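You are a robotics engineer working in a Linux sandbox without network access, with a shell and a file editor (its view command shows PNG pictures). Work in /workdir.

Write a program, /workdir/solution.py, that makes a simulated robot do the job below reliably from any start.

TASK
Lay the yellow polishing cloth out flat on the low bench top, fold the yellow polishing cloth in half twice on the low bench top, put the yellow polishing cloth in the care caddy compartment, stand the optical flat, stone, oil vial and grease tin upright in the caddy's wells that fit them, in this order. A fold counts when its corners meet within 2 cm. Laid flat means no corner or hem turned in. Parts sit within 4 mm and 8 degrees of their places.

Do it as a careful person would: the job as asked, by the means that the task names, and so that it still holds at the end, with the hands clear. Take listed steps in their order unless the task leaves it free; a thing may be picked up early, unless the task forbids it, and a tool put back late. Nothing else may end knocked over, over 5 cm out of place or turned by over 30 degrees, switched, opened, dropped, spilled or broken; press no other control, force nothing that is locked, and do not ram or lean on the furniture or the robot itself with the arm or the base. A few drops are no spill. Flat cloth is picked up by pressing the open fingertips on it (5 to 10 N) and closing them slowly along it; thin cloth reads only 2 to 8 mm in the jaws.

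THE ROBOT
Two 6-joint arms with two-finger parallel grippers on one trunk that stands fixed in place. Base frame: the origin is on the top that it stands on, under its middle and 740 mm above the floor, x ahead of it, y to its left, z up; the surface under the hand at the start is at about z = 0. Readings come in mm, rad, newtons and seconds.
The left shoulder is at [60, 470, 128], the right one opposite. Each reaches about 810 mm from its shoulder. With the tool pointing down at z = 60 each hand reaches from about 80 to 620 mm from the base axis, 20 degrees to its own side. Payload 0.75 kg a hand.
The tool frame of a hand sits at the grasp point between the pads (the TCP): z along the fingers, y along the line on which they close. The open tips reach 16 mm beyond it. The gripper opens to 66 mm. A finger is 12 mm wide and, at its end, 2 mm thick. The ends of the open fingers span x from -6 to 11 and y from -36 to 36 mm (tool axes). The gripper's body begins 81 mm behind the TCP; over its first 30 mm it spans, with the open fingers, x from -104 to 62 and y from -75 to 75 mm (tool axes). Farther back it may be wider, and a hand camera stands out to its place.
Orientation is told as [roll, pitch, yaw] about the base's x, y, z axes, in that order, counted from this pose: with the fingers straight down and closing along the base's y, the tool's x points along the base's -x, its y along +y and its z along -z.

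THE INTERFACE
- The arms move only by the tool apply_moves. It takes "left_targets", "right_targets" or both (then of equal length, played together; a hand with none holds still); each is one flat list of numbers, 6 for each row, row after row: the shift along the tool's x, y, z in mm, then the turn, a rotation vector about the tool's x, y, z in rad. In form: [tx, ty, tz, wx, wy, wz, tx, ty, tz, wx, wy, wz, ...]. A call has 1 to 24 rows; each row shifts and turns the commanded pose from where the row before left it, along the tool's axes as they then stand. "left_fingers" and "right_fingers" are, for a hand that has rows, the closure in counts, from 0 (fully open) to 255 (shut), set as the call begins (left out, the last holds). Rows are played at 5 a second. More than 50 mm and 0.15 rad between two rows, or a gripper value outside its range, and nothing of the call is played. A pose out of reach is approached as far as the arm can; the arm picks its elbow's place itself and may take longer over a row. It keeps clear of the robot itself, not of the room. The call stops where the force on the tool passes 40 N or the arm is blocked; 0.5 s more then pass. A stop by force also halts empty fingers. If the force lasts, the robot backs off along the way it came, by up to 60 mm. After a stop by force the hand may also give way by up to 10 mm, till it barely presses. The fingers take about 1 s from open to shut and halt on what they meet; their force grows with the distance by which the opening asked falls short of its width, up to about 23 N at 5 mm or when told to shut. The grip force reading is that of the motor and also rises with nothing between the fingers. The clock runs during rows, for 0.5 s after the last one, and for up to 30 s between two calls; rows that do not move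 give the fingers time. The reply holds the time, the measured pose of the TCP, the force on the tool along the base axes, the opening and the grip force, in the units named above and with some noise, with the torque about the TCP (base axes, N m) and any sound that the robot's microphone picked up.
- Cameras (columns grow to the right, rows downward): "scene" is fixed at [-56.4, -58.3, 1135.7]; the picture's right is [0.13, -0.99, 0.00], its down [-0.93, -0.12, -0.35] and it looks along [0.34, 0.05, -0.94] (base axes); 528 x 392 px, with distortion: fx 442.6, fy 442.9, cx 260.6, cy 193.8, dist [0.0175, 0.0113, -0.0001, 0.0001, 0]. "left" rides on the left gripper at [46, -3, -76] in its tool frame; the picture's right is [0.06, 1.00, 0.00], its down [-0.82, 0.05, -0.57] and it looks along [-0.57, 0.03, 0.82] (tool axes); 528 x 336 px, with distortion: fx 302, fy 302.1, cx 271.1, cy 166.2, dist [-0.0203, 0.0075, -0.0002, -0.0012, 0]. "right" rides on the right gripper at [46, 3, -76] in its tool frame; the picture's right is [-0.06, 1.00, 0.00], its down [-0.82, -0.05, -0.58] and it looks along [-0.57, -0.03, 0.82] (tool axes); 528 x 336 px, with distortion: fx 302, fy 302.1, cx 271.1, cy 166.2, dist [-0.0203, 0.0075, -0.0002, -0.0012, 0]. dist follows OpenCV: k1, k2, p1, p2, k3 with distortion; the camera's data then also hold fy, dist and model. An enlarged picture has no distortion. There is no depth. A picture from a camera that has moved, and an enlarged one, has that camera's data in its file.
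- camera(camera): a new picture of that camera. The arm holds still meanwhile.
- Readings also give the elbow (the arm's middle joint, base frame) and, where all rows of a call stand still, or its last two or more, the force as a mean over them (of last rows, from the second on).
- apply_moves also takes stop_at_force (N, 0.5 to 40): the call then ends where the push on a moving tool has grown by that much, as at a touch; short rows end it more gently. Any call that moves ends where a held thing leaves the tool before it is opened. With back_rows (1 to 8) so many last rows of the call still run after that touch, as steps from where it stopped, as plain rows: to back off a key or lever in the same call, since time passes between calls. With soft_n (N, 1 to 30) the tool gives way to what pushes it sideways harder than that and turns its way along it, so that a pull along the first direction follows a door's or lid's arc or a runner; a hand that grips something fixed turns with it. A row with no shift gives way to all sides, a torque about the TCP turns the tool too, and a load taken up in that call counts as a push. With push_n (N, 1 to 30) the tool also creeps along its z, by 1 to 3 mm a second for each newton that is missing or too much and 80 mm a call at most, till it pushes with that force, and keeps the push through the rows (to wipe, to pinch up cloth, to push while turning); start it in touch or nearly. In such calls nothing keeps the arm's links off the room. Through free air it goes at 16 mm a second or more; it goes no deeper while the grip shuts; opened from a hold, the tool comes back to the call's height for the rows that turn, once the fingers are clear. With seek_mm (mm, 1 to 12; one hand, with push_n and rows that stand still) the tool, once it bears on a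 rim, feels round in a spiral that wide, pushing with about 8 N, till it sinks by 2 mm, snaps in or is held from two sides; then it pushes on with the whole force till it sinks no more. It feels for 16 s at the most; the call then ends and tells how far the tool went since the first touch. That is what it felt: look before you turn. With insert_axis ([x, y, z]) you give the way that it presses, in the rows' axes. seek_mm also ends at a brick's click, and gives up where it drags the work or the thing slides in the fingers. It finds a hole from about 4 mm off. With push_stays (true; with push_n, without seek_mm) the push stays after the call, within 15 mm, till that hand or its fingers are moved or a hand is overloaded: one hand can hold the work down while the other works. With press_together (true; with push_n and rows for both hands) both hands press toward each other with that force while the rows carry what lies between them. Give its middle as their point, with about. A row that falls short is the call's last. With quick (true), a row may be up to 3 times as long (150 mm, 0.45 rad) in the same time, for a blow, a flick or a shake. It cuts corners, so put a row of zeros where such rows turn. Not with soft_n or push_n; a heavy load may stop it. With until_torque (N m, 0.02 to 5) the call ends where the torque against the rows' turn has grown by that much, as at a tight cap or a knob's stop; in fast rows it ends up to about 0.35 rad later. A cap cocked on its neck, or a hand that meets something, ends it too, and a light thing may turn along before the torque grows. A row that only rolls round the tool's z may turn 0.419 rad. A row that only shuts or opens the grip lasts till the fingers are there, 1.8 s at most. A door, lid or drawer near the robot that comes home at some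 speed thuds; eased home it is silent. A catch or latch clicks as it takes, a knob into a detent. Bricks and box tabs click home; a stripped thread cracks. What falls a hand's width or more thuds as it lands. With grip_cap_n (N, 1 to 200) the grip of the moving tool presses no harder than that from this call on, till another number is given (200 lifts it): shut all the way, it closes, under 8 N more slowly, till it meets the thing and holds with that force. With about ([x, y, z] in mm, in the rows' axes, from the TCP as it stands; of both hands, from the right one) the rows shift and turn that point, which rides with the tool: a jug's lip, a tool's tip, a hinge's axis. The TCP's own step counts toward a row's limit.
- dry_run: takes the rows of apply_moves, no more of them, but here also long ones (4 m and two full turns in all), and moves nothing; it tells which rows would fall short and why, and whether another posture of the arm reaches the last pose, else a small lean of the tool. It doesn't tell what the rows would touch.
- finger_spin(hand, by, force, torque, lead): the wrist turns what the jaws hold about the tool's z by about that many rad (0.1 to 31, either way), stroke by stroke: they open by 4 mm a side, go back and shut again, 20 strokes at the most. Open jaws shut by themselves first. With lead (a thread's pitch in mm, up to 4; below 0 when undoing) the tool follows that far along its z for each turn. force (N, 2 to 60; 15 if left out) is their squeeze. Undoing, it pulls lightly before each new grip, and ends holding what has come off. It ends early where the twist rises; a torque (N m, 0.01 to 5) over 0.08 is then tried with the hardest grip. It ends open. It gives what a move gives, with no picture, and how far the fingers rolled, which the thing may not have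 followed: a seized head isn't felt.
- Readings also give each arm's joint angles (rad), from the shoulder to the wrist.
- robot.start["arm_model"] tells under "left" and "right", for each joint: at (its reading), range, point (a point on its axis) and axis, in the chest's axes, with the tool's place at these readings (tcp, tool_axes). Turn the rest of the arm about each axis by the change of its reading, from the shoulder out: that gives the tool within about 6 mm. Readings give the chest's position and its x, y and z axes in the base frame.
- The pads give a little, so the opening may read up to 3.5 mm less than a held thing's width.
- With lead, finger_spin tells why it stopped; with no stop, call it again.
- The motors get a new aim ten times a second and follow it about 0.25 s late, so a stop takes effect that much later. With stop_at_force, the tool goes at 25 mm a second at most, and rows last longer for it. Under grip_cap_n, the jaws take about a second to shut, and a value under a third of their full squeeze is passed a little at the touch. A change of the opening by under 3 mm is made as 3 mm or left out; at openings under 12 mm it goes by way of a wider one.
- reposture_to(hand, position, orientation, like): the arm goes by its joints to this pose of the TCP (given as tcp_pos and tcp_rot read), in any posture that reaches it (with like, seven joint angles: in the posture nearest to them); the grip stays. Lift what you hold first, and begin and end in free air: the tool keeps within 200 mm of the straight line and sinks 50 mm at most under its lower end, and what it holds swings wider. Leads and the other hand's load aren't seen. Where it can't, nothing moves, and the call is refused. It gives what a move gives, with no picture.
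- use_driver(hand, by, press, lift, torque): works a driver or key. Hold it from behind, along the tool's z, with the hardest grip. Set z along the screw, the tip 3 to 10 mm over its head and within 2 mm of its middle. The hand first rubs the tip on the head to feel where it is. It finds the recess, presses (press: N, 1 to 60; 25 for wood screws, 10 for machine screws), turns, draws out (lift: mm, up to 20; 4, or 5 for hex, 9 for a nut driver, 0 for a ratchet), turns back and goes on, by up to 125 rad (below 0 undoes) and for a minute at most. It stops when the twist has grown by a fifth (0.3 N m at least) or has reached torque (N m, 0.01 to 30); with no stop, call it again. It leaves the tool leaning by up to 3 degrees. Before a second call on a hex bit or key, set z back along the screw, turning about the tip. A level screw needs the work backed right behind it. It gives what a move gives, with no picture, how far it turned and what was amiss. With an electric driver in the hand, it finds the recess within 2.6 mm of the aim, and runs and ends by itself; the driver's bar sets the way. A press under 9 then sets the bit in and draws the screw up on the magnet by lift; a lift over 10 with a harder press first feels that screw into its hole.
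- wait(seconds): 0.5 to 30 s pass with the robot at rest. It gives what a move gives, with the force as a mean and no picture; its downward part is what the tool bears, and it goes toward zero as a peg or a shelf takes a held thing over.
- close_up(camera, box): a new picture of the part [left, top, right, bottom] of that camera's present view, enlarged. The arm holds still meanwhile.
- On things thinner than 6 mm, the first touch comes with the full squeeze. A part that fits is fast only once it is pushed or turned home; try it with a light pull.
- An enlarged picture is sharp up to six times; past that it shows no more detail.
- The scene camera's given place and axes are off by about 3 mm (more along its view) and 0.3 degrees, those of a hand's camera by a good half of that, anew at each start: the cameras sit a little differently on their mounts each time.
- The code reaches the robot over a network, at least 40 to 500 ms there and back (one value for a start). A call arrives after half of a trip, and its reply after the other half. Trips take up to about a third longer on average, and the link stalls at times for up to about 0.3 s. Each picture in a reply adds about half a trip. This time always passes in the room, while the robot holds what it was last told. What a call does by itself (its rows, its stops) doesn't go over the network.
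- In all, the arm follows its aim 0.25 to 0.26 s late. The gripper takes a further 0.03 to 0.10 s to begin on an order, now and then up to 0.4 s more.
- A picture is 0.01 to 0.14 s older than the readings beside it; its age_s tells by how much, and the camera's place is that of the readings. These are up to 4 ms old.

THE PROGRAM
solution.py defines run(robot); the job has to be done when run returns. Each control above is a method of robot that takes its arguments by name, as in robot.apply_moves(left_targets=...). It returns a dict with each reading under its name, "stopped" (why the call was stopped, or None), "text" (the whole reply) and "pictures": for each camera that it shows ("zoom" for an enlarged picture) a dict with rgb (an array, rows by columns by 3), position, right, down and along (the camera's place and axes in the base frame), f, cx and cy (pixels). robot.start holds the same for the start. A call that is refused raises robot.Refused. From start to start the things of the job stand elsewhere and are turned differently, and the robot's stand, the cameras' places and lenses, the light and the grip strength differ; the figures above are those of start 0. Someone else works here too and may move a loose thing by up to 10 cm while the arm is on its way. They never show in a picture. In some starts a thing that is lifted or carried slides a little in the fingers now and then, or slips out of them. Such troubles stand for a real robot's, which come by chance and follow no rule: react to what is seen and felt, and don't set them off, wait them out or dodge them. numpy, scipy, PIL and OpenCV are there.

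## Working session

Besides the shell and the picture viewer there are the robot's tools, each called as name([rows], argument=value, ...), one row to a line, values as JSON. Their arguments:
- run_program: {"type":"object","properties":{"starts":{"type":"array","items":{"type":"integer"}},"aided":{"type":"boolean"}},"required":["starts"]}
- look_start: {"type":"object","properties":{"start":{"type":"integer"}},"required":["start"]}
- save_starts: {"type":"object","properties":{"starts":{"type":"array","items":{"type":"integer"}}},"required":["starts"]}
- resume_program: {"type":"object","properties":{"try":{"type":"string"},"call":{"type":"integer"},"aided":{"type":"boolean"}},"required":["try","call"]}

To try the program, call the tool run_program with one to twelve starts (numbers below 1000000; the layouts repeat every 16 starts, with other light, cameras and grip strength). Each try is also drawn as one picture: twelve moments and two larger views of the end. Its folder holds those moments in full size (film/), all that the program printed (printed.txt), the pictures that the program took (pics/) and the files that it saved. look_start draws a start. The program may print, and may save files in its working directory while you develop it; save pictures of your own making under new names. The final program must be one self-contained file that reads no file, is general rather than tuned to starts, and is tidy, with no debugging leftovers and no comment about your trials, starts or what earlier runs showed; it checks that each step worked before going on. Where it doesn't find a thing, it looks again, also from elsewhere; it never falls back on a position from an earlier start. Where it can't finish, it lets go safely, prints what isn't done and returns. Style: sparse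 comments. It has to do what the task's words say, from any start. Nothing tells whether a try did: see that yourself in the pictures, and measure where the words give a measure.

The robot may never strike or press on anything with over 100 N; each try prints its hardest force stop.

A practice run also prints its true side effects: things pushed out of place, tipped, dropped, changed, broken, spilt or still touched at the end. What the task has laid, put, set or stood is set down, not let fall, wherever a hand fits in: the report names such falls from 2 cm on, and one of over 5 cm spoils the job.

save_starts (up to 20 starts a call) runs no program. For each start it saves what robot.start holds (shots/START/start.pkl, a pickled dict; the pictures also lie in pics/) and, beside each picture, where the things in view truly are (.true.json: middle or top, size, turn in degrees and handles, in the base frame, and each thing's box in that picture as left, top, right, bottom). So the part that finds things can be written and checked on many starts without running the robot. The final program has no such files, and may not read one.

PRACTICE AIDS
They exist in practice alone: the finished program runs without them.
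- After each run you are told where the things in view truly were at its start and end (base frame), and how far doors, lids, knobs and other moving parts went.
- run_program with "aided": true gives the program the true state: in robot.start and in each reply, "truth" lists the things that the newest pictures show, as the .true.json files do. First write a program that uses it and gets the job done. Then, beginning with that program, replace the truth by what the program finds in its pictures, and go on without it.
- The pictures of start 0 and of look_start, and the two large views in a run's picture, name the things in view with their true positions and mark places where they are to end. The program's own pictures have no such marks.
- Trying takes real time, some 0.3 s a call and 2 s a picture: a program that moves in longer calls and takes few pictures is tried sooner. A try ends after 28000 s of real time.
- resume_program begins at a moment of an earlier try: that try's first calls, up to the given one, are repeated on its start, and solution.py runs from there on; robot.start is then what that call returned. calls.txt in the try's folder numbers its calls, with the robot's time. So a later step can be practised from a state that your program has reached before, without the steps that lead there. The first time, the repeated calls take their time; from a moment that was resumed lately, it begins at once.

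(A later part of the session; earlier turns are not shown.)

```bash
cd /workdir; cat src/50_parts.py src/60_run.py; cat exp/dbg.py
```

```text
# ---------------------------------------------------------------- standing the parts in their wells

STAGE = vec(275, 0)
HOVER = 55.0
LEANS = np.arange(-0.675, 0.91, 0.075)


def backed(T, by):
    return shifted(T, -by * T[:3, 2])


def is_upright(T):
    return T[2, 2] > 0.97


def grasps(name, T):
    """Poses that grip the part, each with the part's width there and a drawback."""
    half, axis = HALF[name], T[:3, 2]
    if name == "stone":
        lines = [(T[:3, k], 2 * half[k], 0.1 * k + abs(T[2, k])) for k in range(3) if abs(T[2, k]) < 0.6]
    elif is_upright(T):
        lines = [(heading(a), 2 * half[0], 0.0) for a in np.radians(np.arange(0, 180, 15))]
    else:
        lines = [(unit(np.cross(axis, UP)), 2 * half[0], 0.0)] if axis[2] > -0.97 else [(heading(a), 2 * half[0], 0.0) for a in range(3)]
        lines += [(axis, 2 * half[2], 1.0)] * int(abs(axis[2]) < 0.1 and name != "vial")
    for (line, width, drawback), side, lean in itertools.product(lines, (1, -1), LEANS[1::2] if is_upright(T) else LEANS):
        y, z = side * line, unit(line[2] * line - UP)
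        R = turn(-lean * y) @ np.column_stack([np.cross(y, z), y, z])
        if is_upright(T):
            tip = T[:3, 3] + UP * (max(20.0, half[2]) - half[2] + 6 * math.cos(lean)) + 6 * R[:, 2]
            yield tip_pose(tip, R), width, drawback + 0.5 * abs(lean)
            continue
        room = T[2, 3] - 3 - 5 * abs(R[2, 0]) - abs(line[2]) * (width / 2 + 8)
        deepest = min(8.0, (min(room, height_of(name, T[:3, :3]) - 3 - 5 * abs(R[2, 0]))) / -R[2, 2])
        for depth in (deepest, deepest - 6, deepest - 11):
            if depth > -4:
                yield tip_pose(T[:3, 3] + depth * R[:, 2], R), width, drawback + 0.5 * abs(lean) + 0.12 * (deepest - depth)


def hide(view, points):
    outline = cv2.convexHull(view.project(points).clip(-2000, 2000).round().astype(np.int32))
    view.hidden = view.hidden | (cv2.dilate(cv2.fillConvexPoly(np.zeros(view.hidden.shape, np.uint8), outline, 1), disc(5)) > 0)


def sight(name, view, T, reach, free):
    """Finds the part anew within reach of where it was; returns its pose and how well it fits."""
    layers = layers_of(name, [view])
    shifts = Grid((-reach, -reach), (reach + 1, reach + 1)).points().reshape(-1, 2) @ free[:2, :3]
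    T = shifted(T, shifts[(contrasts(name, layers, T, shifts, 1.5) - 0.004 * np.linalg.norm(shifts, axis=1)).argmax()])
    T = refine(name, layers, T, (3, 2, 1.5, 1), free)
    return T, contrast(name, layers, T)


class Parts:
    def __init__(self, bench):
        self.bench, self.rig = bench, bench.rig
        self.random, self.whim = np.random.default_rng(0), 0.0

    def zoom(self, P, half):
        return self.rig.zoom(np.vstack([level(rectangle(P[:2], half), z) for z in (0, 80)]))

    def viewpoints(self, P):
        """The hand that can look at this place from two sides, and its poses for that."""
        heights = self.bench.heights()
        for hand in sorted(HANDS, key=lambda h: norm((P - self.rig.arm[h].shoulder)[:2])):
            arm = self.rig.arm[hand]
            poses = [stretch_to(arm, at(P - 55 * heading(yaw), 112), pointing_down(yaw)) for yaw in np.radians(np.arange(0, 360, 15))]
            poses = [T for T in poses if ease(arm, [T]) > 0.04 and norm((T[:3, 3] - arm.shoulder)[:2]) > 195
                     and clearance(heights, T, FULL_OPEN) > 8]
            if poses:
                off = self.whim * self.random.normal()
                return hand, [min(poses, key=lambda T: abs(arm.inverse(T)[0][5] - roll - off)) for roll in (-1.1, 1.1)]
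        return None, []

    def find(self, name):
        """Looks for the part where it was and then everywhere, and fits its pose from three sides."""
        bench, rig = self.bench, self.rig
        bench.overview()
        last = bench.parts.pop(name, None)
        searches = [] if last is None else [lambda: [self.zoom(last[:3, 3], 70)],
                                            lambda: rig.tiles(last[:2, 3] - 150, last[:2, 3] + 150, 260)]
        for search in searches + [lambda: rig.tiles((40, -700), (660, 580), 300)]:
            for spot, view, T, _ in list(bench.spots(name, search())):
                hand, poses = self.viewpoints(spot)
                views = [view]
                for pose_ in poses:
                    rig.travel({hand: pose_}, 128, fingers={hand: FULL_OPEN})
                    views.append(rig.look(hand))
                for view in views:
                    view.floor = bench.sill(spot)
                T, quality = fit_part(name, views, spot, bench.floors(spot))
                log(" found", name, T[:3, 3], T[:3, 2].round(2).tolist(), round(quality, 2), [v.fixed for v in views[1:]])
                dbg_part(rig, name, views, T)
                if quality > 0.5:
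                    bench.parts[name] = self.top_up(name, T, views)
                    return bench.parts[name]
            bench.overview()
        raise Failed("the %s is not to be seen" % name)

    def top_up(self, name, T, views):
        """Settles which end is the top, for parts whose outline does not tell."""
        if name in ("flat", "stone"):
            board = self.bench.board
            away = 0.0 if board is None else unit(at(board[:3, :3] @ (apply(inv(board), T[:3, 3]) / BOARD_HALF ** 2), 0)) @ T[:3, 2]
            glass = glass_up(views, T) if name == "flat" else 0.0
            log("  top", round(glass, 3), round(away, 2))
            if 100 * glass + 2 * T[2, 2] + 0.5 * away < 0:
                return T @ pose(0, turn([0, math.pi, 0]))
        return T

    def rating(self, hand, T, width, heights):
        """How well the hand gets to this grip, or None if it does not."""
        arm, hover = self.rig.arm[hand], backed(T, HOVER)
        comfort = ease(arm, [T, hover, shifted(T, 60 * UP)])
        if comfort <= 0:
            return None
        gap = min(clearance(heights, T, min(width + 16, FULL_OPEN)), clearance(heights, hover, FULL_OPEN) + 3)
        if gap > 1:
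            return 5 * comfort + min(gap, 14) / 14 - 0.1 * abs(arm.inverse(T)[0][5]) + self.whim * self.random.random()

    def best_move(self, name, goals, heights, steady=False):
        """The hand, grip, width and goal with which the part is best taken and set down."""
        T, around, picks, best = self.bench.parts[name], self.bench.heights(name), [], (-np.inf,)
        for hand, (grip, width, drawback) in itertools.product(HANDS, list(grasps(name, T))):
            tilted = [(goal @ inv(T) @ grip)[2, :3] for goal in goals[:1]]
            if not goals or abs(tilted[0][1]) > 0.2 or tilted[0][2] > (-0.9 if steady else -0.55):
                continue
            rating = self.rating(hand, grip, width, around)
            if rating is not None:
                picks.append((rating - drawback, hand, grip, width))
        for score, hand, grip, width in sorted(picks, key=lambda pick: -pick[0])[:24]:
            for goal in goals:
                place = goal @ inv(T) @ grip
                rating = self.rating(hand, place, width - 6, heights)
                if rating is not None and score + rating - 0.5 * math.acos(min(1.0, -place[2, 2])) > best[0]:
                    best = (score + rating - 0.5 * math.acos(min(1.0, -place[2, 2])), hand, grip, width, goal)
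        return best[1:]

    def plan_seating(self, name):
        if not is_upright(self.bench.parts[name]):
            return None
        yaws = np.radians(np.arange(0, 360, 180 if name == "stone" else 15))
        return self.best_move(name, [self.bench.well(name, yaw) for yaw in yaws], self.bench.heights(name, "caddy"), True)

    def handy(self, name, T):
        """Whether the part stands, or lies so that a hand can take it at the slant needed to stand it up."""
        slanted = [grip for grip, _, _ in grasps(name, T) if -0.8 < grip[:3, 2] @ T[:3, 2] < -0.72]
        return is_upright(T) or any(ease(arm, [grip, backed(grip, HOVER)]) > 0.1 for arm in self.rig.arm.values() for grip in slanted)

    def plan_staging(self, name):
        """A move to the free middle of the bench that stands the part up, or else lays it there more handily."""
        T, P = self.bench.parts[name], MAP.points()
        score = np.minimum(self.bench.room(name), 130) - 0.4 * np.linalg.norm(P - STAGE - 60 * self.whim * self.random.normal(size=2), axis=2)
        spot = P[np.unravel_index(score.argmax(), score.shape)]
        tilt = math.acos(np.clip(T[2, 2], -1, 1))
        across = T[:3, 1] if tilt > 2.9 else unit(np.cross(T[:3, 2], UP))
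        for by in (tilt, 0.0) if tilt < 1.85 else (tilt - math.pi / 2, 0.0):
            R = turn(across * by) @ T[:3, :3]
            goals = [pose(at(spot, height_of(name, R)), turn(yaw * UP) @ R) for yaw in np.radians(np.arange(0, 360, 20))]
            plan = self.best_move(name, [goal for goal in goals if self.handy(name, goal)], self.bench.heights(name))
            if plan:
                return plan
        raise Failed("the %s cannot be gripped where it is" % name)

    def holds(self, hand, width):
        return abs(self.rig.width(hand) - width + 1.5) < 4.5

    def take(self, name, hand, grip, width):
        """Grips the part; returns where it sits in the hand, or None if it was not where it had been seen."""
        rig, T = self.rig, self.bench.parts[name]
        rig.park(other(hand))
        rig.travel({hand: backed(grip, HOVER)}, 140, fingers={hand: FULL_OPEN})
        view = rig.look(hand)
        view.floor = self.bench.sill(T[:3, 3])
        seen, quality = sight(name, view, T, 8, SLIDE)
        log("  hover", seen[:3, 3] - T[:3, 3], round(math.degrees(norm(turn_of(seen[:3, :3] @ T[:3, :3].T)))), round(quality, 2), view.fixed)
        dbg_part(rig, name, [view], seen)
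        if quality < 0.45:
            return None
        grip = seen @ inv(T) @ grip
        opening = min(width + 16, FULL_OPEN)
        if not rig.lower({hand: grip}, (36, 18, 7, 0), -grip[:3, 2], fingers={hand: opening}):
            rig.grip({hand: 0}, 5)
            log("  grip", rig.width(hand), width, rig.where(hand)[:3, 3] - grip[:3, 3])
            if self.holds(hand, width):
                held = inv(rig.where(hand)) @ seen
                held[1, 3] = 0.0
                return self.in_hand(name, hand, held, SLIDE, 0.0)
        self.release(hand, opening)
        return None

    def release(self, hand, opening):
        rig = self.rig
        rig.grip({hand: min(opening, FULL_OPEN)}, 3)
        rig.follow({hand: [rig.within_reach(hand, shifted(backed(rig.where(hand), HOVER), 12 * UP))]}, 14)

    def carry(self, name, hand, held, goal):
        """Brings the part to the goal, as low as the things on the way allow."""
        rig, heights, hull = self.rig, self.bench.heights(name), apply(held, hull_of(name))
        end = goal @ inv(held)
        for height in np.arange(max(rig.where(hand)[2, 3] + 20, end[2, 3]), 200, 12):
            way = rig.route({hand: end}, height)[hand][:-1]
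            marks = [between(A, B, s) for A, B in zip(way, way[1:]) for s in (0, 0.25, 0.5, 0.75)]
            if all(clearance(heights, T, rig.width(hand)) > 7 and gap_over(heights, apply(T, hull), 12) > 7
                   and apply(T, hull)[:, 2].min() > 10 for T in marks):
                break
        log("  carry", height)
        rig.follow({hand: way[:1]}, 14)
        try:
            rig.travel({hand: end}, height, 28)
        except Failed:
            if rig.width(hand) > 8:
                raise

    def in_hand(self, name, hand, held, free, gain):
        """Where the part sits in the hand: as before, unless the camera shows a place that fits better by gain."""
        view = self.rig.look(hand)
        T = self.rig.where(hand)
        before = contrast(name, layers_of(name, [view]), T @ held)
        seen, quality = sight(name, view, T @ held, 8 if gain else 2, free)
        D = inv(T) @ seen
        log("  held", (D - held)[:3, 3], round(math.degrees(norm(turn_of(D[:3, :3] @ held[:3, :3].T))), 1), round(before, 2), round(quality, 2), view.fixed, self.rig.width(hand))
        dbg_part(self.rig, name, [view], seen)
        return inv(T) @ seen if quality > max(0.55 + gain, before + gain) else held

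    def set_down(self, name, hand, held, width, goal):
        rig = self.rig
        self.carry(name, hand, held, shifted(goal, 22 * UP))
        holding = self.holds(hand, width)
        if holding:
            x, y, z = rig.where(hand)[:3, :3].T
            held = self.in_hand(name, hand, held, np.array([[*x, 0, 0, 0], [*z, 0, 0, 0], [0, 0, 0, *y]]), 0.15)
            rig.lower({hand: goal @ inv(held)}, (12, 4, 0, -1))
            log("  down", (rig.where(hand) @ held - goal)[:3, 3])
        self.bench.parts[name] = goal
        self.release(hand, width + 20)
        return holding

    def sink(self, hand, T):
        """Lets the hand down to the pose, feeling for the well if the part bears on its rim."""
        rig, down = self.rig, (-T[2, :3]).tolist()
        above = lambda: (rig.where(hand) - T)[2, 3]
        for _ in range(3):
            before = above()
            rig.play({hand: [None] * 10}, push_n=4, insert_axis=down)
            log("  pushed", (rig.where(hand) - T)[:3, 3])
            if above() < 2 or above() > before - 2:
                break
        if above() > 4:
            rig.play({hand: [None] * 5}, push_n=8, seek_mm=4, insert_axis=down)
            log("  sought", (rig.where(hand) - T)[:3, 3], rig.state["stopped"])
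        return above() < 8

    def insert(self, name, hand, held, width, goal):
        """Puts the part in its well, which it finds from the hand; returns whether it went down to the floor."""
        rig, bench, depth = self.rig, self.bench, CADDY_TOP - CADDY_FLOOR
        self.carry(name, hand, held, shifted(goal, (depth + 20) * UP))
        if not self.holds(hand, width):
            self.release(hand, FULL_OPEN)
            return False
        view = rig.look(hand)
        for other_name, T in {**bench.parts, name: rig.where(hand) @ held}.items():
            if norm(T[:3, 3] - goal[:3, 3]) < 200:
                hide(view, apply(T, hull_of(other_name)))
        caddy, share, _ = fit_caddy([view], bench.caddy, bench.filled, (5, 3, 2, 1.2))
        seen = caddy @ inv(bench.caddy) @ goal
        log("  well", (seen - goal)[:3, 3], round(math.degrees(yaw_of(caddy) - yaw_of(bench.caddy)), 1), round(share, 2))
        dbg_caddy(view, caddy)
        if share > 0.25 and norm((seen - goal)[:3, 3]) < 9:
            T = seen @ inv(held)
            rig.lower({hand: T}, (depth + 12, depth + 7, depth + 3))
            log("  above", (rig.where(hand) - T)[:3, 3])
            if self.sink(hand, T) and self.holds(hand, width):
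                bench.parts[name] = goal
                self.release(hand, width + 8)
                return True
        rig.follow({hand: [rig.within_reach(hand, shifted(rig.where(hand), 40 * UP))]}, 14)
        self.set_down(name, hand, held, width, self.taken_from)
        return False

    def seated(self, name):
        """Whether the scene camera shows the part upright on its well's floor."""
        well = self.bench.well(name)
        view = self.zoom(well[:3, 3], 50)
        view.floor = CADDY_TOP + 2
        T, quality = sight(name, view, well, 6, SLIDE)
        log(" seated", name, (T - well)[:3, 3], round(quality, 2))
        return quality > (0.15 if name == "flat" else 0.4) and norm((T - well)[:3, 3]) < 4.5

    def seat(self, name):
        bench, staged = self.bench, False
        for attempt in range(9):
            self.whim = min(0.2 * max(attempt - 2, 0), 0.8)
            if not staged:
                self.find(name)
            plan = self.plan_seating(name)
            if plan:
                bench.find_caddy()
                plan = self.plan_seating(name)
            hand, grip, width, goal = plan or self.plan_staging(name)
            log(" move", name, hand, bool(plan), tip_of(grip), grip[:3, 2].round(2).tolist(), goal[:3, 3], "t", self.rig.state["time_s"])
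            self.taken_from, staged = bench.parts[name], False
            held = self.take(name, hand, grip, width)
            if held is None:
                continue
            if not plan:
                staged = self.set_down(name, hand, held, width, goal) and is_upright(goal)
            elif self.insert(name, hand, held, width, goal):
                bench.find_caddy()
                if self.seated(name):
                    return bench.filled.append(name)
        raise Failed("the %s is not in its well" % name)


# ---------------------------------------------------------------- the job

def recover(cloth):
    """Sets down whatever the hands hold, and clears the bench of them."""
    rig = cloth.rig
    try:
        cloth.put_down([h for h in HANDS if rig.width(h) < 12 and tip_of(rig.where(h))[2] < 900])
        rig.park()
    except (Failed, rig.robot.Refused):
        rig.grip({h: FULL_OPEN for h in HANDS}, 6)
        for hand in HANDS:
            rig.call("apply_moves", **{hand + "_targets": [0, 0, -25, 0, 0, 0] * 3})
        rig.park()
import pickle, time
np.set_printoptions(precision=1, suppress=True, linewidth=200)
_log = open('log.txt', 'a')
def log(*a):
    print(*a, file=_log, flush=True)
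def truth(rig):
    return {t['name'].split()[-1]: t for t in rig.state.get('truth', [])}
def dump(name, obj):
    pickle.dump(obj, open(name + '.pkl', 'wb'))
def save(name, view):
    cv2.imwrite(name + '.png', (view.rgb if hasattr(view, 'rgb') else view)[..., ::-1])
def corners(rig):
    return np.array(truth(rig)['cloth']['own_corners'])
def box(c, a, b=None, zs=(0,)):
    b = a if b is None else b
    return np.array([[c[0] + i * a, c[1] + j * b, z] for i in (-1, 1) for j in (-1, 1) for z in zs])
def show(cloth, name):
    rig = cloth.rig; sh = cloth.outline
    g = Grid(sh.mid - 240, sh.mid + 240, 1.0)
    im = g.warp(sh.view, sh.view.rgb, 2)
    for t in sh.tips():
        c = tuple(g.to_cell(t['at']).astype(int).tolist()); cv2.circle(im, c, 5, (255, 0, 0), 1)
    if truth(rig):
        C = corners(rig)
        for k, c in enumerate(C): cv2.drawMarker(im, tuple(g.to_cell(c).astype(int).tolist()), (0, 0, 255), cv2.MARKER_CROSS, 9, 2)
        log(name, C.astype(int).tolist(), 'sides', np.linalg.norm(C - np.roll(C, -1, 0), axis=1), truth(rig)['cloth']['lies_open'], 'top', truth(rig)['cloth']['top_z'])
    log(name, 'area', round(sh.area), 't', rig.state['time_s'], 'call', rig.calls)
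    save(name, im[::-1, ::-1])
    dump(name, (sh.view.__dict__, rig.white, truth(rig)))
_call = Rig.call
def _counted(self, name, **a):
    self.calls = getattr(self, 'calls', 0) + 1
    r = _call(self, name, **a)
    if r.get('stopped'): log('    STOP', self.calls, r['stopped'], [self.width(h) for h in HANDS])
    return r
Rig.call = _counted
def true_left_limit(rig):
    T = truth(rig); b = T['board']
    ys = [apply(flat_pose(*b['centre'][:2], math.radians(b['yaw'])), level(rectangle((0, 0), vec(130, 40))))[:, 1].min()]
    ys += [T[n]['centre'][1] - 38 for n in ('flat', 'stone', 'vial', 'tin') if n in T]
    return min(170, min(ys) - 15)
_play = Rig.play
def _checked(self, paths, fingers=None, **o):
    s = _play(self, paths, fingers, **o)
    for h, p in paths.items():
        if p[-1] is not None and not s and norm(p[-1][:3, 3] - self.where(h)[:3, 3]) > 30:
            log('SHORT', h, p[-1][:3, 3], self.where(h)[:3, 3], 'call', self.calls, [l for l in self.state['text'].split('\n') if not l.startswith(('left', 'right', 'chest', 'time', 'truth'))][:3])
    return s
Rig.play = _checked
def variant():
    L=eval(open('/workdir/exp/var.txt').read())
    if isinstance(L,dict): return L
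    k=int(open('/workdir/exp/count.txt').read()); open('/workdir/exp/count.txt','w').write(str(k+1))
    V={**L[0],**L[k%len(L)]}; log(V); return V
def rect(cloth,name):
    sh=cloth.look(); show(cloth,name)
    r=cv2.minAreaRect(sh.points.astype(np.float32)); log('rect',np.r_[r[0],r[1],r[2]]); return r
def st(rig,name):
    rig.picture('scene'); log('  ',name,corners(rig).astype(int).tolist(),[rig.width(h) for h in HANDS],[tip_of(rig.where(h)).round().astype(int).tolist() for h in HANDS])

def dump_cal(rig):
    dump('cal', ((rig.speckles.map.astype(np.float16), rig.speckles.known), {h: (rig.arm[h].fit, rig.arm[h].doubt) for h in HANDS}, rig.scene.__dict__, rig.mount_error, rig.scene_scale))
def restore(rig, run):
    c = pickle.load(open('/workdir/runs/%s/cal.pkl' % run, 'rb')); (m, k), fits, scene = c[:3]
    rig.speckles = Speckles([], Grid((0, -560), (680, 600))); rig.speckles.map, rig.speckles.known = m.astype(np.float32), k
    for h in HANDS: rig.arm[h].fit, rig.arm[h].doubt = fits[h]
    rig.scene.__dict__.update(scene); rig.white = rig.scene.white = white_of(rig.scene)
    if len(c) > 4: rig.scene_scale = c[4]
    if len(c) > 3: rig.mount_error = c[3]
    else:
        for h,x in (('left',vec(1.0,2.0,0.4)),('right',vec(-0.3,-0.6,-0.6))):
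            rig.mount_error[h]=x; rig.arm[h].fit[12:15]+=x/1.5

_n = [0]
def dbg_low(view, rays):
    im = view.rgb.copy()
    for r in rays: cv2.circle(im, tuple(view.project(r[1]).astype(int).tolist()), 5, (255, 0, 0), 1)
    _n[0] += 1; save('low%02d' % _n[0], im[::-1, ::-1])

def dbg_zoom(rig, name, mid, half):
    v = rig.zoom(level(vec(*mid) + rectangle((0, 0), half))); save(name, v); dump(name, (v.__dict__, rig.white, truth(rig)))

_pn = [0]
def dbg_part(rig, name, views, T):
    _pn[0] += 1; ims = []
    for v in views:
        im = v.rgb.copy()
        for b in BANDS[name]:
            P, D = rim_of(name, b, apply(inv(T), v.eye))
            for q in v.project(apply(T, P)):
                if abs(q).max() < 5000: cv2.circle(im, (int(q[0] + .5), int(q[1] + .5)), 1, (255, 0, 255), -1)
        ims.append(cv2.resize(im, (528, 336)))
    save('p%02d' % _pn[0], np.hstack(ims)); dump('p%02d' % _pn[0], (name, [v.__dict__ for v in views], T, truth(rig)))
    t = truth(rig).get(name)
    if t: log('    truth', t['centre'], t['yaw'], t['tilt'], 'p%02d' % _pn[0])
def dbg_caddy(v, T):
    im = v.rgb.copy(); im[v.hidden] //= 2
    for o in [rectangle(TRAY_MID, TRAY_HALF)] + [well_outline(n) for n in WELLS]:
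        for q in v.project(apply(T, level(along_outline(o, 4.0, 2.0)[0], CADDY_TOP))):
            if abs(q).max() < 5000: cv2.circle(im, (int(q[0] + .5), int(q[1] + .5)), 1, (0, 255, 255), -1)
    save('w%02d' % _pn[0], im); dump('w%02d' % _pn[0], (v.__dict__, T))

def run(robot):
    import traceback
    try: main(robot)
    except Exception as e:
        log('CRASH', traceback.format_exc()); print('CRASH', e)

_cn = [0]
def dbg_state(cloth, Q, gaps, sides, short):
    show(cloth, 'c%02d' % _cn[0]); _cn[0] += 1; log('   quad', sides, gaps, short)

def snap(rig, name, mid, half):
    v = rig.zoom(level(vec(*mid) + rectangle((0, 0), half))); dump(name, (v.__dict__, rig.white, truth(rig), {h: rig.where(h) for h in HANDS})); return v

def spread_of(C):
    return max(norm(a[:2] - b[:2]) for a in C for b in C)

def fold_trial(rig, bench, cloth, Q, spare, n, shift=1.0):
    if not cloth.halve(Q, -1, FOLD_X, spare): return False
    cloth.let_go(["left"], away=(-12, 0, 0)); rig.park("left"); st(rig, 'left')
    T = rig.where('right'); tip = tip_of(T)
    rig.follow({'right': [tip_pose(tip + UP * 2, turn([0, -0.3, 0]) @ T[:3, :3])]}, 20, 0.08); st(rig, 'leaned')
    snap(rig, 's%d' % n, (300, cloth.y), vec(110, 190)); snap(rig, 's%dl' % n, (330, cloth.y + 156), 80); snap(rig, 's%dr' % n, (330, cloth.y - 156), 80)
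    rig.follow({'right': [T]}, 20, 0.08)
    cloth.roll(cloth.arc(shift))
    sh = cloth.look(4); show(cloth, 'f%d' % n); Q2 = sh.quadrangle()[0]; snap(rig, 'f%dc' % n, Q2[2] - 30, 70)
    C = corners(rig); log(' FOLDED', n, round(spread_of(C), 1))
    bench.find_caddy()
    cloth.look(4)
    cloth.stow()
    sh = cloth.look(9); show(cloth, 'g%d' % n)
    C = corners(rig); log(' STOWED', n, round(spread_of(C), 1), 'inside', TRAY_HALF - abs(apply(inv(bench.caddy), level(sh.points))[:, :2] - TRAY_MID).max())
    return True

def setup(robot, RUN):
    rig = Rig(robot); restore(rig, RUN); bench = Bench(rig)
    bench.home, bench.caddy, bench.board, bench.parts, y = pickle.load(open('/workdir/runs/%s/bench.pkl' % RUN, 'rb'))
    return rig, bench, Cloth(bench)
```

```bash
cd /workdir; cat exp/e54.py exp/e52.py exp/e47.py; cat src/25_parts.py; nproc
```

```text
REC = []
def st(rig, name):
    rig.picture('scene'); t = truth(rig)['cloth']
    tips = [tip_of(rig.where(h)) for h in HANDS]
    REC.append((name, np.array(t['own_corners']), np.array(t['corners']), tips, [rig.width(h) for h in HANDS]))

def report():
    flat = REC[0][1]; o = np.argsort([bearing(c[:2] - flat[:, :2].mean(0)) for c in flat])[[3, 2, 1, 0]]
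    f = lambda a: '(' + ','.join('%d' % round(x) for x in a) + ')'
    for name, C, _, tips, w in REC:
        C = C[o]
        if name == 'flat': print('flat e %.1f' % ((norm(C[1] - C[3]) - norm(C[0] - C[2])) / 2 ** .5), 'z', C[:, 2])
        elif name in ('ramp', 'laid', 'left'): print(name, 'L2-L1', f(C[1] - C[0]), 'L3-L4', f(C[2] - C[3]), 'L1', f(C[0]), 'L4', f(C[3]), *map(f, tips))
        elif name in ('p8', 'free', 'stowed'): print(name, 'L4', f(C[3]), 'rel L1 L2 L3', *[f(c - C[3]) for c in C[:3]], 'spread %.1f' % spread_of(C))

def main(robot):
    global SKEW
    V = variant(); print(V); T = {284: 0, 427: 10, 411: 9}; rig, bench, cloth = setup(robot, '070_start%d' % T[min(T, key=lambda t: abs(t - robot.start['time_s']))]); SKEW = V['skew']
    Q = cloth.flatten(); st(rig, 'flat')
    if not cloth.halve(Q, -1, FOLD_X, V.get('spare', (0, 0))): return
    B = tip_of(rig.where('left'))
    cloth.let_go(["left"], away=(-12, 0, 0)); st(rig, 'left')
    T = tip_pose(vec(505, 135, 35), leaning(-2.4, 0.65)); T = T if rig.arm['left'].margin(T) > 0.05 else tip_pose(vec(500, 150, 35), leaning(-2.29, 0.65))
    rig.travel({'left': T}, 130, fingers={'left': 66})
    way = cloth.arc(B + vec(*V['end'], 0), V.get('marks', ROLL)); o = vec(FOLD_X, cloth.y, 0); ims = []
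    flat = REC[0][1]; order = np.argsort([bearing(c[:2] - flat[:, :2].mean(0)) for c in flat])[[3, 2, 1, 0]]
    for k, T in enumerate(way):
        rig.follow({'right': [T]}, 15); st(rig, 'q%d' % k); C = REC[-1][1][order] - o
        log(k, (tip_of(rig.where('right')) - o).round(), 'L4', C[3].round(), 'L3-L4', C[2] - C[3], 'L1', C[0].round())
        if k: ims.append(rig.picture('left').rgb[::-1, ::-1])
    save('roll', np.vstack([np.hstack(ims[i:i + 3]) for i in (0, 3, 6, 9)]))
    st(rig, 'free'); report()
LOW = ROLL[:8] + [(150, 30, 1), (158, 20, 0), (164, 10, 0), (170, 5, 0), (181, 5, 0), (180, 0, 0)]
REC = []
def st(rig, name):
    rig.picture('scene'); t = truth(rig)['cloth']
    tips = [tip_of(rig.where(h)) for h in HANDS]
    REC.append((name, np.array(t['own_corners']), np.array(t['corners']), tips, [rig.width(h) for h in HANDS]))
    log('  ', name, corners(rig).astype(int).tolist(), [rig.width(h) for h in HANDS], [p.round().astype(int).tolist() for p in tips])

def aside(bench, cloth):
    T = bench.caddy
    top = apply(T, level(rectangle((0, 0), CADDY_HALF)))[:, 1].max() - T[1, 3]
    return flat_pose(np.clip(T[0, 3], 380, 410), min(T[1, 3], cloth.limit - 500 - top), yaw_of(T))

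def one_roll(rig, bench, cloth, v, corner, tag):
    way = cloth.arc(1.0, ROLL, 0.0) if v == 0 else cloth.arc(1.0, LOW, 0.45)
    if v == 2:
        opts = [tip_pose(at(corner - 9, 0), leaning(math.radians(yaw), lean)) for yaw, lean in ((45, -0.58), (30, -0.55), (15, -0.5))]
        opts = [T for T in opts if ease(rig.arm['left'], [T, shifted(T, 50 * UP)]) > 0 and clearance(bench.heights(), T, 0) > 5]
        if not opts: v = 1
        else:
            T = opts[0]
            rig.travel({'left': shifted(T, 45 * UP)}, 130, fingers={'left': 0}); rig.lower({'left': T}, (20, 8)); rig.press({'left': [None] * 5}, 5)
    st(rig, '%s v%d start' % (tag, v))
    for a, b in ((0, 9), (9, 10), (10, 11), (11, 12), (12, 13), (13, 14)):
        if way[a:b]:
            if rig.follow({'right': way[a:b]}, 15): raise Failed('roll stopped')
            st(rig, '%s v%d p%d' % (tag, v, b - 1))
    rig.follow({'right': way[-1:]}, 10)
    if v == 2:
        cloth.ease_off(['left']); rig.follow({'left': [cloth.nudged('left', vec(40, 40, 50))]}, 20); rig.park('left')
    st(rig, '%s v%d end' % (tag, v)); log(' ROLL', tag, v, round(spread_of(corners(rig)), 1))

def trial(rig, bench, cloth, Q, rng, n):
    spare = (rng.uniform(2, 7), rng.uniform(-2, 6)); REC.clear()
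    log(' FOLD', n, 'spare', np.array(spare)); st(rig, 'flat')
    rec = {'Q': Q, 'gaps': cloth.outline.quadrangle()[1], 'spare': spare, 'y': cloth.y}
    if not cloth.halve(Q, -1, FOLD_X, spare): return False
    cloth.let_go(["left"], away=(-12, 0, 0)); rig.park("left"); st(rig, 'left')
    T = rig.where('right'); tip = tip_of(T)
    L = tip_pose(tip + UP * 2, turn([0, -0.3, 0]) @ T[:3, :3])
    if rig.arm['right'].margin(L) > -0.1: rig.follow({'right': [L]}, 20, 0.08)
    v = snap(rig, 's%d' % n, (300, cloth.y), vec(110, 190)); snap(rig, 's%dl' % n, (330, cloth.y + 156), 80); snap(rig, 's%dr' % n, (330, cloth.y - 156), 80)
    P = Outline(v).points; corner = P[P.sum(1).argmax()]
    rig.follow({'right': [T]}, 20, 0.08)
    va, vb = rng.permutation(3)[:2]
    one_roll(rig, bench, cloth, va, corner, 'a')
    rig.follow({'right': cloth.arc()[-2::-1] + [T]}, 15); rig.follow({'right': [T]}, 15)
    P = Outline(snap(rig, 't%d' % n, (300, cloth.y), vec(110, 190))).points; corner = P[P.sum(1).argmax()]
    one_roll(rig, bench, cloth, vb, corner, 'b')
    cloth.let_go(["right"], 26, away=(-45, 0, 0))
    sh = cloth.look(4); show(cloth, 'f%d' % n); Q2 = sh.quadrangle()[0]; snap(rig, 'f%dc' % n, Q2[2] - 30, 70); st(rig, 'free')
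    log(' FOLDED', n, round(spread_of(corners(rig)), 1)); dump('rec%d' % n, (rec, REC))
    if n == 0:
        bench.find_caddy(); cloth.look(4); cloth.stow()
        sh = cloth.look(9); show(cloth, 'g%d' % n)
        log(' STOWED', n, round(spread_of(corners(rig)), 1), 'inside', TRAY_HALF - abs(apply(inv(bench.caddy), level(sh.points))[:, :2] - TRAY_MID).max())
    return True

class TimeUp(Exception): pass
_state = dbg_state
def dbg_state(cloth, *a):
    _state(cloth, *a)
    if cloth.rig.state['time_s'] > 1650: raise TimeUp

def main(robot):
    import traceback
    rig = Rig(robot); bench = Bench(rig)
    bench.calibrate(); home = bench.find_caddy(); bench.survey()
    cloth = Cloth(bench); rng = np.random.default_rng(int(abs(home[0, 3]) * 1000)); goal = aside(bench, cloth)
    bench.slide_caddy(lambda: goal); dump_cal(rig)
    dump('bench', (home, bench.caddy, bench.board, bench.parts, cloth.y))
    n = errors = 0
    while rig.state['time_s'] < 1500 and errors < 8:
        try:
            n += bool(trial(rig, bench, cloth, cloth.flatten(), rng, n))
        except TimeUp:
            break
        except Exception as e:
            errors += 1
            log('FAILED', traceback.format_exc()); print('FAILED', e)
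            recover(cloth)
    rig.park(); log('END', rig.state['time_s'])
def aside(bench, cloth):
    T = bench.caddy
    top = apply(T, level(rectangle((0, 0), CADDY_HALF)))[:, 1].max() - T[1, 3]
    return flat_pose(np.clip(T[0, 3], 380, 410), min(T[1, 3], cloth.limit - 500 - top), yaw_of(T))

def report(rig):
    rig.picture('scene'); T = truth(rig); c = T['caddy']; C = flat_pose(*c['centre'][:2], math.radians(c['yaw']))
    return {n: (np.r_[apply(inv(C), vec(*T[n]['centre'])) - at(WELLS[n][0], CADDY_FLOOR + HALF[n][2])].round().astype(int).tolist(), T[n]['tilt']) for n in PARTS if n in T}

def main(robot):
    import traceback
    rig = Rig(robot); bench = Bench(rig)
    bench.calibrate()
    bench.find_caddy()
    bench.survey()
    cloth = Cloth(bench); goal = aside(bench, cloth)
    bench.slide_caddy(lambda: goal); dump_cal(rig)
    for _ in range(4):
        hand = cloth.lift(cloth.look().tips())
        if hand:
            s = np.sign(rig.arm[hand].shoulder[1])
            rig.travel({hand: cloth.hanging(hand, vec(340, s * 780, 480))}, 480); rig.grip({hand: 66}, 8); rig.park()
            break
    dump('bench', (bench.home, bench.caddy, bench.board, bench.parts, cloth.y)); log('PARTS from call', rig.calls, rig.state['time_s'])
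    parts = Parts(bench)
    for name in PARTS:
        try:
            parts.seat(name)
        except Exception as e:
            log('FAILED', name, traceback.format_exc()); print('FAILED', name, e)
        log('DONE', name, rig.calls, rig.state['time_s'])
    bench.find_caddy()
    bench.slide_caddy(lambda: bench.home); rig.park()
    log('END', report(rig), (bench.caddy - bench.home)[:2, 3], rig.state['time_s'])


# ---------------------------------------------------------------- finding the parts

PARTS = ("flat", "stone", "vial", "tin")
HALF = {"flat": vec(22, 22, 16), "stone": vec(9, 25, 17), "vial": vec(14, 14, 36), "tin": vec(18, 18, 18)}
BOARD_HALF = vec(130, 40, 9)
# Coloured bands: colour, radius, lower and upper end, and whether each end's face shows that colour.
BANDS = {"flat": [("dark", 21.4, -15.4, 15.4, True, True)], "stone": [("red", None, -17.0, 17.0, True, True)],
         "vial": [("blue", 13.8, -14.5, 9.8, False, False), ("yellow", 8.5, 20.8, 35.3, False, True)],
         "tin": [("green", 18.0, -2.0, 17.0, False, True)]}
SLIDE, SLIDE_AND_TILT = np.eye(6)[[0, 1, 5]], np.eye(6)


def tint(view, colour):
    """How much (0 to 1) each pixel has of this colour."""
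    r, g, b = cv2.split(cv2.GaussianBlur((view.rgb / view.white).astype(np.float32), (0, 0), 0.6))
    value, lo, hi = {"red": (np.minimum(r - g, r - 2 * g + b) / (r + 0.05), 0.1, 0.36),
                     "green": ((g - np.maximum(r, b)) / (g + 0.05), 0.06, 0.33),
                     "blue": ((b - np.maximum(r, g)) / (b + 0.05), 0.12, 0.42),
                     "yellow": ((np.minimum(r, g) - b) / (r + 0.05), 0.18, 0.52),
                     "dark": (-np.log((r + g + b) / 3 + 0.02), 0.25, 2.0)}[colour]
    return np.clip((value - lo) / (hi - lo), 0, 1)


def layers_of(name, views):
    """One picture for each view and band, bright where the band's colour is."""
    layers = []
    for view in views:
        for band in BANDS[name]:
            layer = copy.copy(view)
            layer.band, layer.tint, layer.rgb_seen = band, tint(view, band[0]), view.rgb
            layer.rgb = np.dstack([255 * layer.tint ** 2] * 3)
            layers.append(layer)
    return layers


def rim_of(name, band, eye):
    """Points, tangents and outward directions of a band's outline as seen from eye, in the part's frame."""
    _, radius, low, high, *faces = band
    pieces, marks = [], np.linspace(0.1, 0.9, 7)[:, None]
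    if radius is None:
        half = HALF[name] - 0.4
        for k, (s, t) in ((k, st) for k in range(3) for st in ((1, 1), (1, -1), (-1, 1), (-1, -1))):
            run, a, b = np.roll(np.eye(3), -k, 0) * [[1], [s], [t]]
            if (eye @ a > half @ abs(a)) != (eye @ b > half @ abs(b)):
                pieces.append(((a + b + run * (2 * marks - 1)) * half, run, a + b))
    else:
        toward, spread = bearing(eye), math.acos(min(1.0, radius / max(norm(eye[:2]), 1e-6)))
        for s in (-1, 1) if spread > 0.3 else ():
            out = heading(toward + s * spread)
            pieces.append((radius * out + UP * (low + (high - low) * marks), UP, out))
        for z, sign, coloured in zip((low, high), (-1, 1), faces):
            behind = coloured and sign * (eye[2] - z) > 0
            a = np.linspace(-0.93, 0.93, 14) * (math.pi - spread if behind else spread) + toward + math.pi * behind
            out = np.c_[np.cos(a), np.sin(a), 0 * a]
            pieces.append((radius * out + z * UP, np.cross(UP, out), out if behind else sign * UP))
    P, D, out = (np.vstack([np.broadcast_to(piece[k], piece[0].shape) for piece in pieces]) for k in range(3))
    return P, D * np.where((np.cross(D, out) * (eye - P)).sum(1) > 0, 1, -1)[:, None]


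def contrasts(name, layers, T, shifts, reach):
    """How well (0 to 1) the part's outline follows its colour's edges, at this pose moved by each shift."""
    total, count = 0.0, 0
    for layer in layers:
        P, D = rim_of(name, layer.band, apply(inv(T), layer.eye))
        P, D = apply(T, P), D @ T[:3, :3].T
        uv = layer.project(P)
        keep = layer.shows(uv) & (P[:, 2] > layer.floor)
        if keep.any():
            n = (layer.project(P + D) - uv)[keep, ::-1] * [1, -1]
            n *= max(1.5, reach * layer.scale(T[:3, 3])) / np.linalg.norm(n, axis=1, keepdims=True).clip(1e-6)
            moves = layer.project(T[:3, 3] + shifts) - layer.project(T[:3, 3])
            inner, outer = (cv2.remap(layer.tint, (uv[keep] + s * n + moves[:, None]).astype(np.float32), None,
                                      cv2.INTER_LINEAR, borderMode=cv2.BORDER_REPLICATE) for s in (-1, 1))
            total = total + np.clip((inner - outer) / (0.17 if name == "flat" else 0.6), -0.5, 1).sum(1)
            count += keep.sum()
    return np.zeros(len(shifts)) + total / max(count, 30 if layers[0].floor < 0 else 14)


def contrast(name, layers, T):
    return contrasts(name, layers, T, np.zeros((1, 3)), 1.2)[0]


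def refine(name, layers, T, reaches, free):
    """Fits the part's pose; the rows of free are the shifts and turns that it may make."""
    def moved(x):
        x = x @ free
        return pose(T[:3, 3] + x[:3], turn(x[3:]) @ T[:3, :3])

    def edges(x, layer):
        M = moved(x)
        P, D = rim_of(name, layer.band, apply(inv(M), layer.eye))
        keep = apply(M, P)[:, 2] > layer.floor
        P = P[keep] @ M[:3, :3].T
        return P + M[:3, 3], D[keep] @ M[:3, :3].T, free[:, :3] + np.cross(free[:, 3:], P[:, None])

    return moved(fit_edges(layers, edges, np.zeros(len(free)), abs(free) @ [15, 15, 15, 0.5, 0.5, 0.5], reaches, darker=True)[0])


def blob_score(name, layers, P):
    """How much the pictures show a patch of the part's colour and size, clear of its surround, at these points."""
    total, seen = 0.0, 0.0
    for layer in layers:
        size = {"dark": 20.0, "red": 19.0, "green": 16.0, "blue": 14.0, "yellow": 9.0}[layer.band[0]] * layer.scale(P.mean(0))
        image = layer.tint
        if name == "flat":
            glare = (layer.rgb_seen > np.minimum(1.1 * layer.white, 235)).all(2).astype(np.uint8)
            image = np.maximum(np.clip(1.75 * image - 0.2, 0, 1), cv2.dilate(cv2.morphologyEx(glare, cv2.MORPH_OPEN, disc(size / 5)), disc(size / 6)))
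        image = cv2.GaussianBlur(image, (0, 0), 0.4 * size)
        uv = layer.project(P)
        samples = [ndimage.map_coordinates(image, (uv + d).T[::-1], order=1, mode="nearest")
                   for d in np.vstack([(0, 0), circle((0, 0), 2.1 * size, 10)])]
        ring = np.sort(samples[1:], axis=0)
        weight = layer.shows(uv) * (0.4 if layer.band[0] == "yellow" else 1.0)
        total, seen = total + weight * (samples[0] - (ring[-3] + ring.mean(0)) / 2), seen + weight
    return total / np.maximum(seen, 0.75 * np.max(seen) + 1e-6)


def hull_of(name):
    half = HALF[name]
    rim = rectangle((0, 0), half[:2]) if name == "stone" else circle((0, 0), half[0], 16)
    return np.vstack([level(rim, -half[2]), level(rim, half[2])])


def height_of(name, R):
    """How far the part reaches below its middle when turned so."""
    if name == "stone":
        return abs(R[2]) @ HALF[name]
    return HALF[name][0] * norm(R[2, :2]) + HALF[name][2] * abs(R[2, 2])


def postures(name):
    """Ways in which the part may rest squarely, and ways in which it may lean."""
    def spun(tilts, count, full=math.pi):
        return [turn([0, 0, full * k / count]) @ turn(np.radians([*t, 0])) for t in tilts for k in range(count)]

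    if name == "stone":
        return spun([(0, 0), (0, 90), (90, 0)], 18), spun([(0, 45), (0, -45), (40, 0), (-40, 0)], 6)
    if name == "flat":
        return spun([(0, 0)], 1) + spun([(0, 90)], 18), spun([(0, 30), (0, 60)], 10, 2 * math.pi)
    return (spun([(0, 0), (0, 180)], 1) + spun([(0, 90)], 36, 2 * math.pi),
            spun([(0, 35), (0, 65), (0, 120)], 10, 2 * math.pi))


def fit_part(name, views, near, floors=(0.0, 2 * BOARD_HALF[2])):
    """The pose of the part that the first view shows about at near, and how well it fits all the views."""
    layers, ray = layers_of(name, views), near - views[0].eye
    band = UP * sum(BANDS[name][0][2:4]) / 2
    shifts = level(Grid((-18, -18), (19, 19), 1.5).points().reshape(-1, 2))
    resting, leaning_ways = postures(name)
    kinds = [([(R, floor + height_of(name, R)) for R in resting for floor in floors], SLIDE, 0.1)]
    if len(views) > 1:
        kinds.append(([(R, z) for R in leaning_ways for z in (22.0, 28.0, 34.0)], SLIDE_AND_TILT, 0.0))
    fits = []
    for ways, free, bonus in kinds:
        trials = []
        for R, z in ways:
            T = pose(near - R @ band + (z + (R @ band)[2] - near[2]) * ray / ray[2], R)
            scores = contrasts(name, layers, T, shifts, 2.0)
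            trials.append((scores.max(), shifted(T, shifts[scores.argmax()])))
        for _, T in sorted(trials, key=lambda trial: -trial[0])[:5]:
            T = refine(name, layers, T, (2.5, 2, 1.5) if free is SLIDE else (5, 4, 3, 2, 1.5), free)
            fits.append((contrast(name, layers, T), bonus, T))
    quality, _, T = max(fits, key=lambda fit: fit[0] + fit[1])
    return T, quality


def glass_up(views, T):
    """Above 0 if the flat's glass is at its upper end, below 0 if at the other, 0 if no picture tells."""
    votes = 0.0
    for view, end in ((v, e) for v in views for e in (1, -1)):
        facing = unit(view.eye - apply(T, 15.5 * end * UP)) @ T[:3, 2] * end
        rings = [view.project(apply(T, level(circle((0, 0), r, 24), 15.5 * end))) for r in (13.0, 19.6)]
        shown = view.shows(rings[0]) & view.shows(rings[1])
        if facing > 0.25 and shown.sum() >= 12:
            inner, rim = (ndimage.map_coordinates(view.rgb[..., 1] + 8.0, uv[shown].T[::-1], order=1) for uv in rings)
            votes += end * facing * np.clip(np.median(np.log(inner / rim)) - 0.055, -0.05, 0.1)
    return votes


def spots_of(name, views, allowed, count=4):
    """The likeliest places of the part among the allowed cells of the bench, each with the view that shows it best."""
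    P = level(BENCH.points()[allowed], 25.0)
    score, best = np.zeros(BENCH.shape), np.zeros((len(views), len(P)))
    for k, view in enumerate(views):
        shown = ((P - view.eye) @ view.T[:3, 2] > 60) & view.shows(view.project(P))
        if shown.any():
            best[k, shown] = blob_score(name, layers_of(name, [view]), P[shown])
    score[allowed] = best.max(0)
    peaks = np.flatnonzero(((score == ndimage.maximum_filter(score, 11)) & (score > 0.03))[allowed])
    return [(P[i], views[best[:, i].argmax()]) for i in peaks[np.argsort(-score[allowed][peaks])][:count]]


def paint_board(grid, T):
    inner, outer = (grid.fill(apply(T, level(rectangle((0, 0), BOARD_HALF[:2] + d)))) for d in (0, 24))
    return 2.0 * inner - outer


def guess_board(view):
    r, g, b = cv2.split(cv2.blur((view.rgb / view.white).astype(np.float32), (3, 3)))
    slate = ((b - r) / (g + 0.05) > 0.05) & (g > 0.42) & (g < 0.82)
    top = BENCH.warp(view, slate.astype(np.float32) - 0.3 * (g > 0.82), 2 * BOARD_HALF[2]).astype(np.float32)
    top *= BENCH.points()[..., 0] > 40
    score, T = best_match([(top, paint_board)], 165, np.radians(np.arange(0, 180, 4)))
    return T if score > 8000 else None


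def fit_board(views, T, reaches=(10, 6, 3, 2)):
    P, N = along_outline(rectangle((0, 0), BOARD_HALF[:2]), 4.0, 10.0)

    def edges(x, view):
        M = flat_pose(*x)
        out = level(N) @ M[:3, :3].T
        Q = apply(M, level(P))
        Q[:, 2] = 2 * BOARD_HALF[2] * (((view.eye - Q) * out).sum(1) < 0)
        return Q, np.cross(UP, out), np.stack([Q * 0 + (1, 0, 0), Q * 0 + (0, 1, 0), np.cross(UP, Q - M[:3, 3])], 1)

    x, share = fit_edges(views, edges, [*T[:2, 3], yaw_of(T)], (10, 10, 0.1), reaches, darker=True)
    return flat_pose(*x), share
2
```

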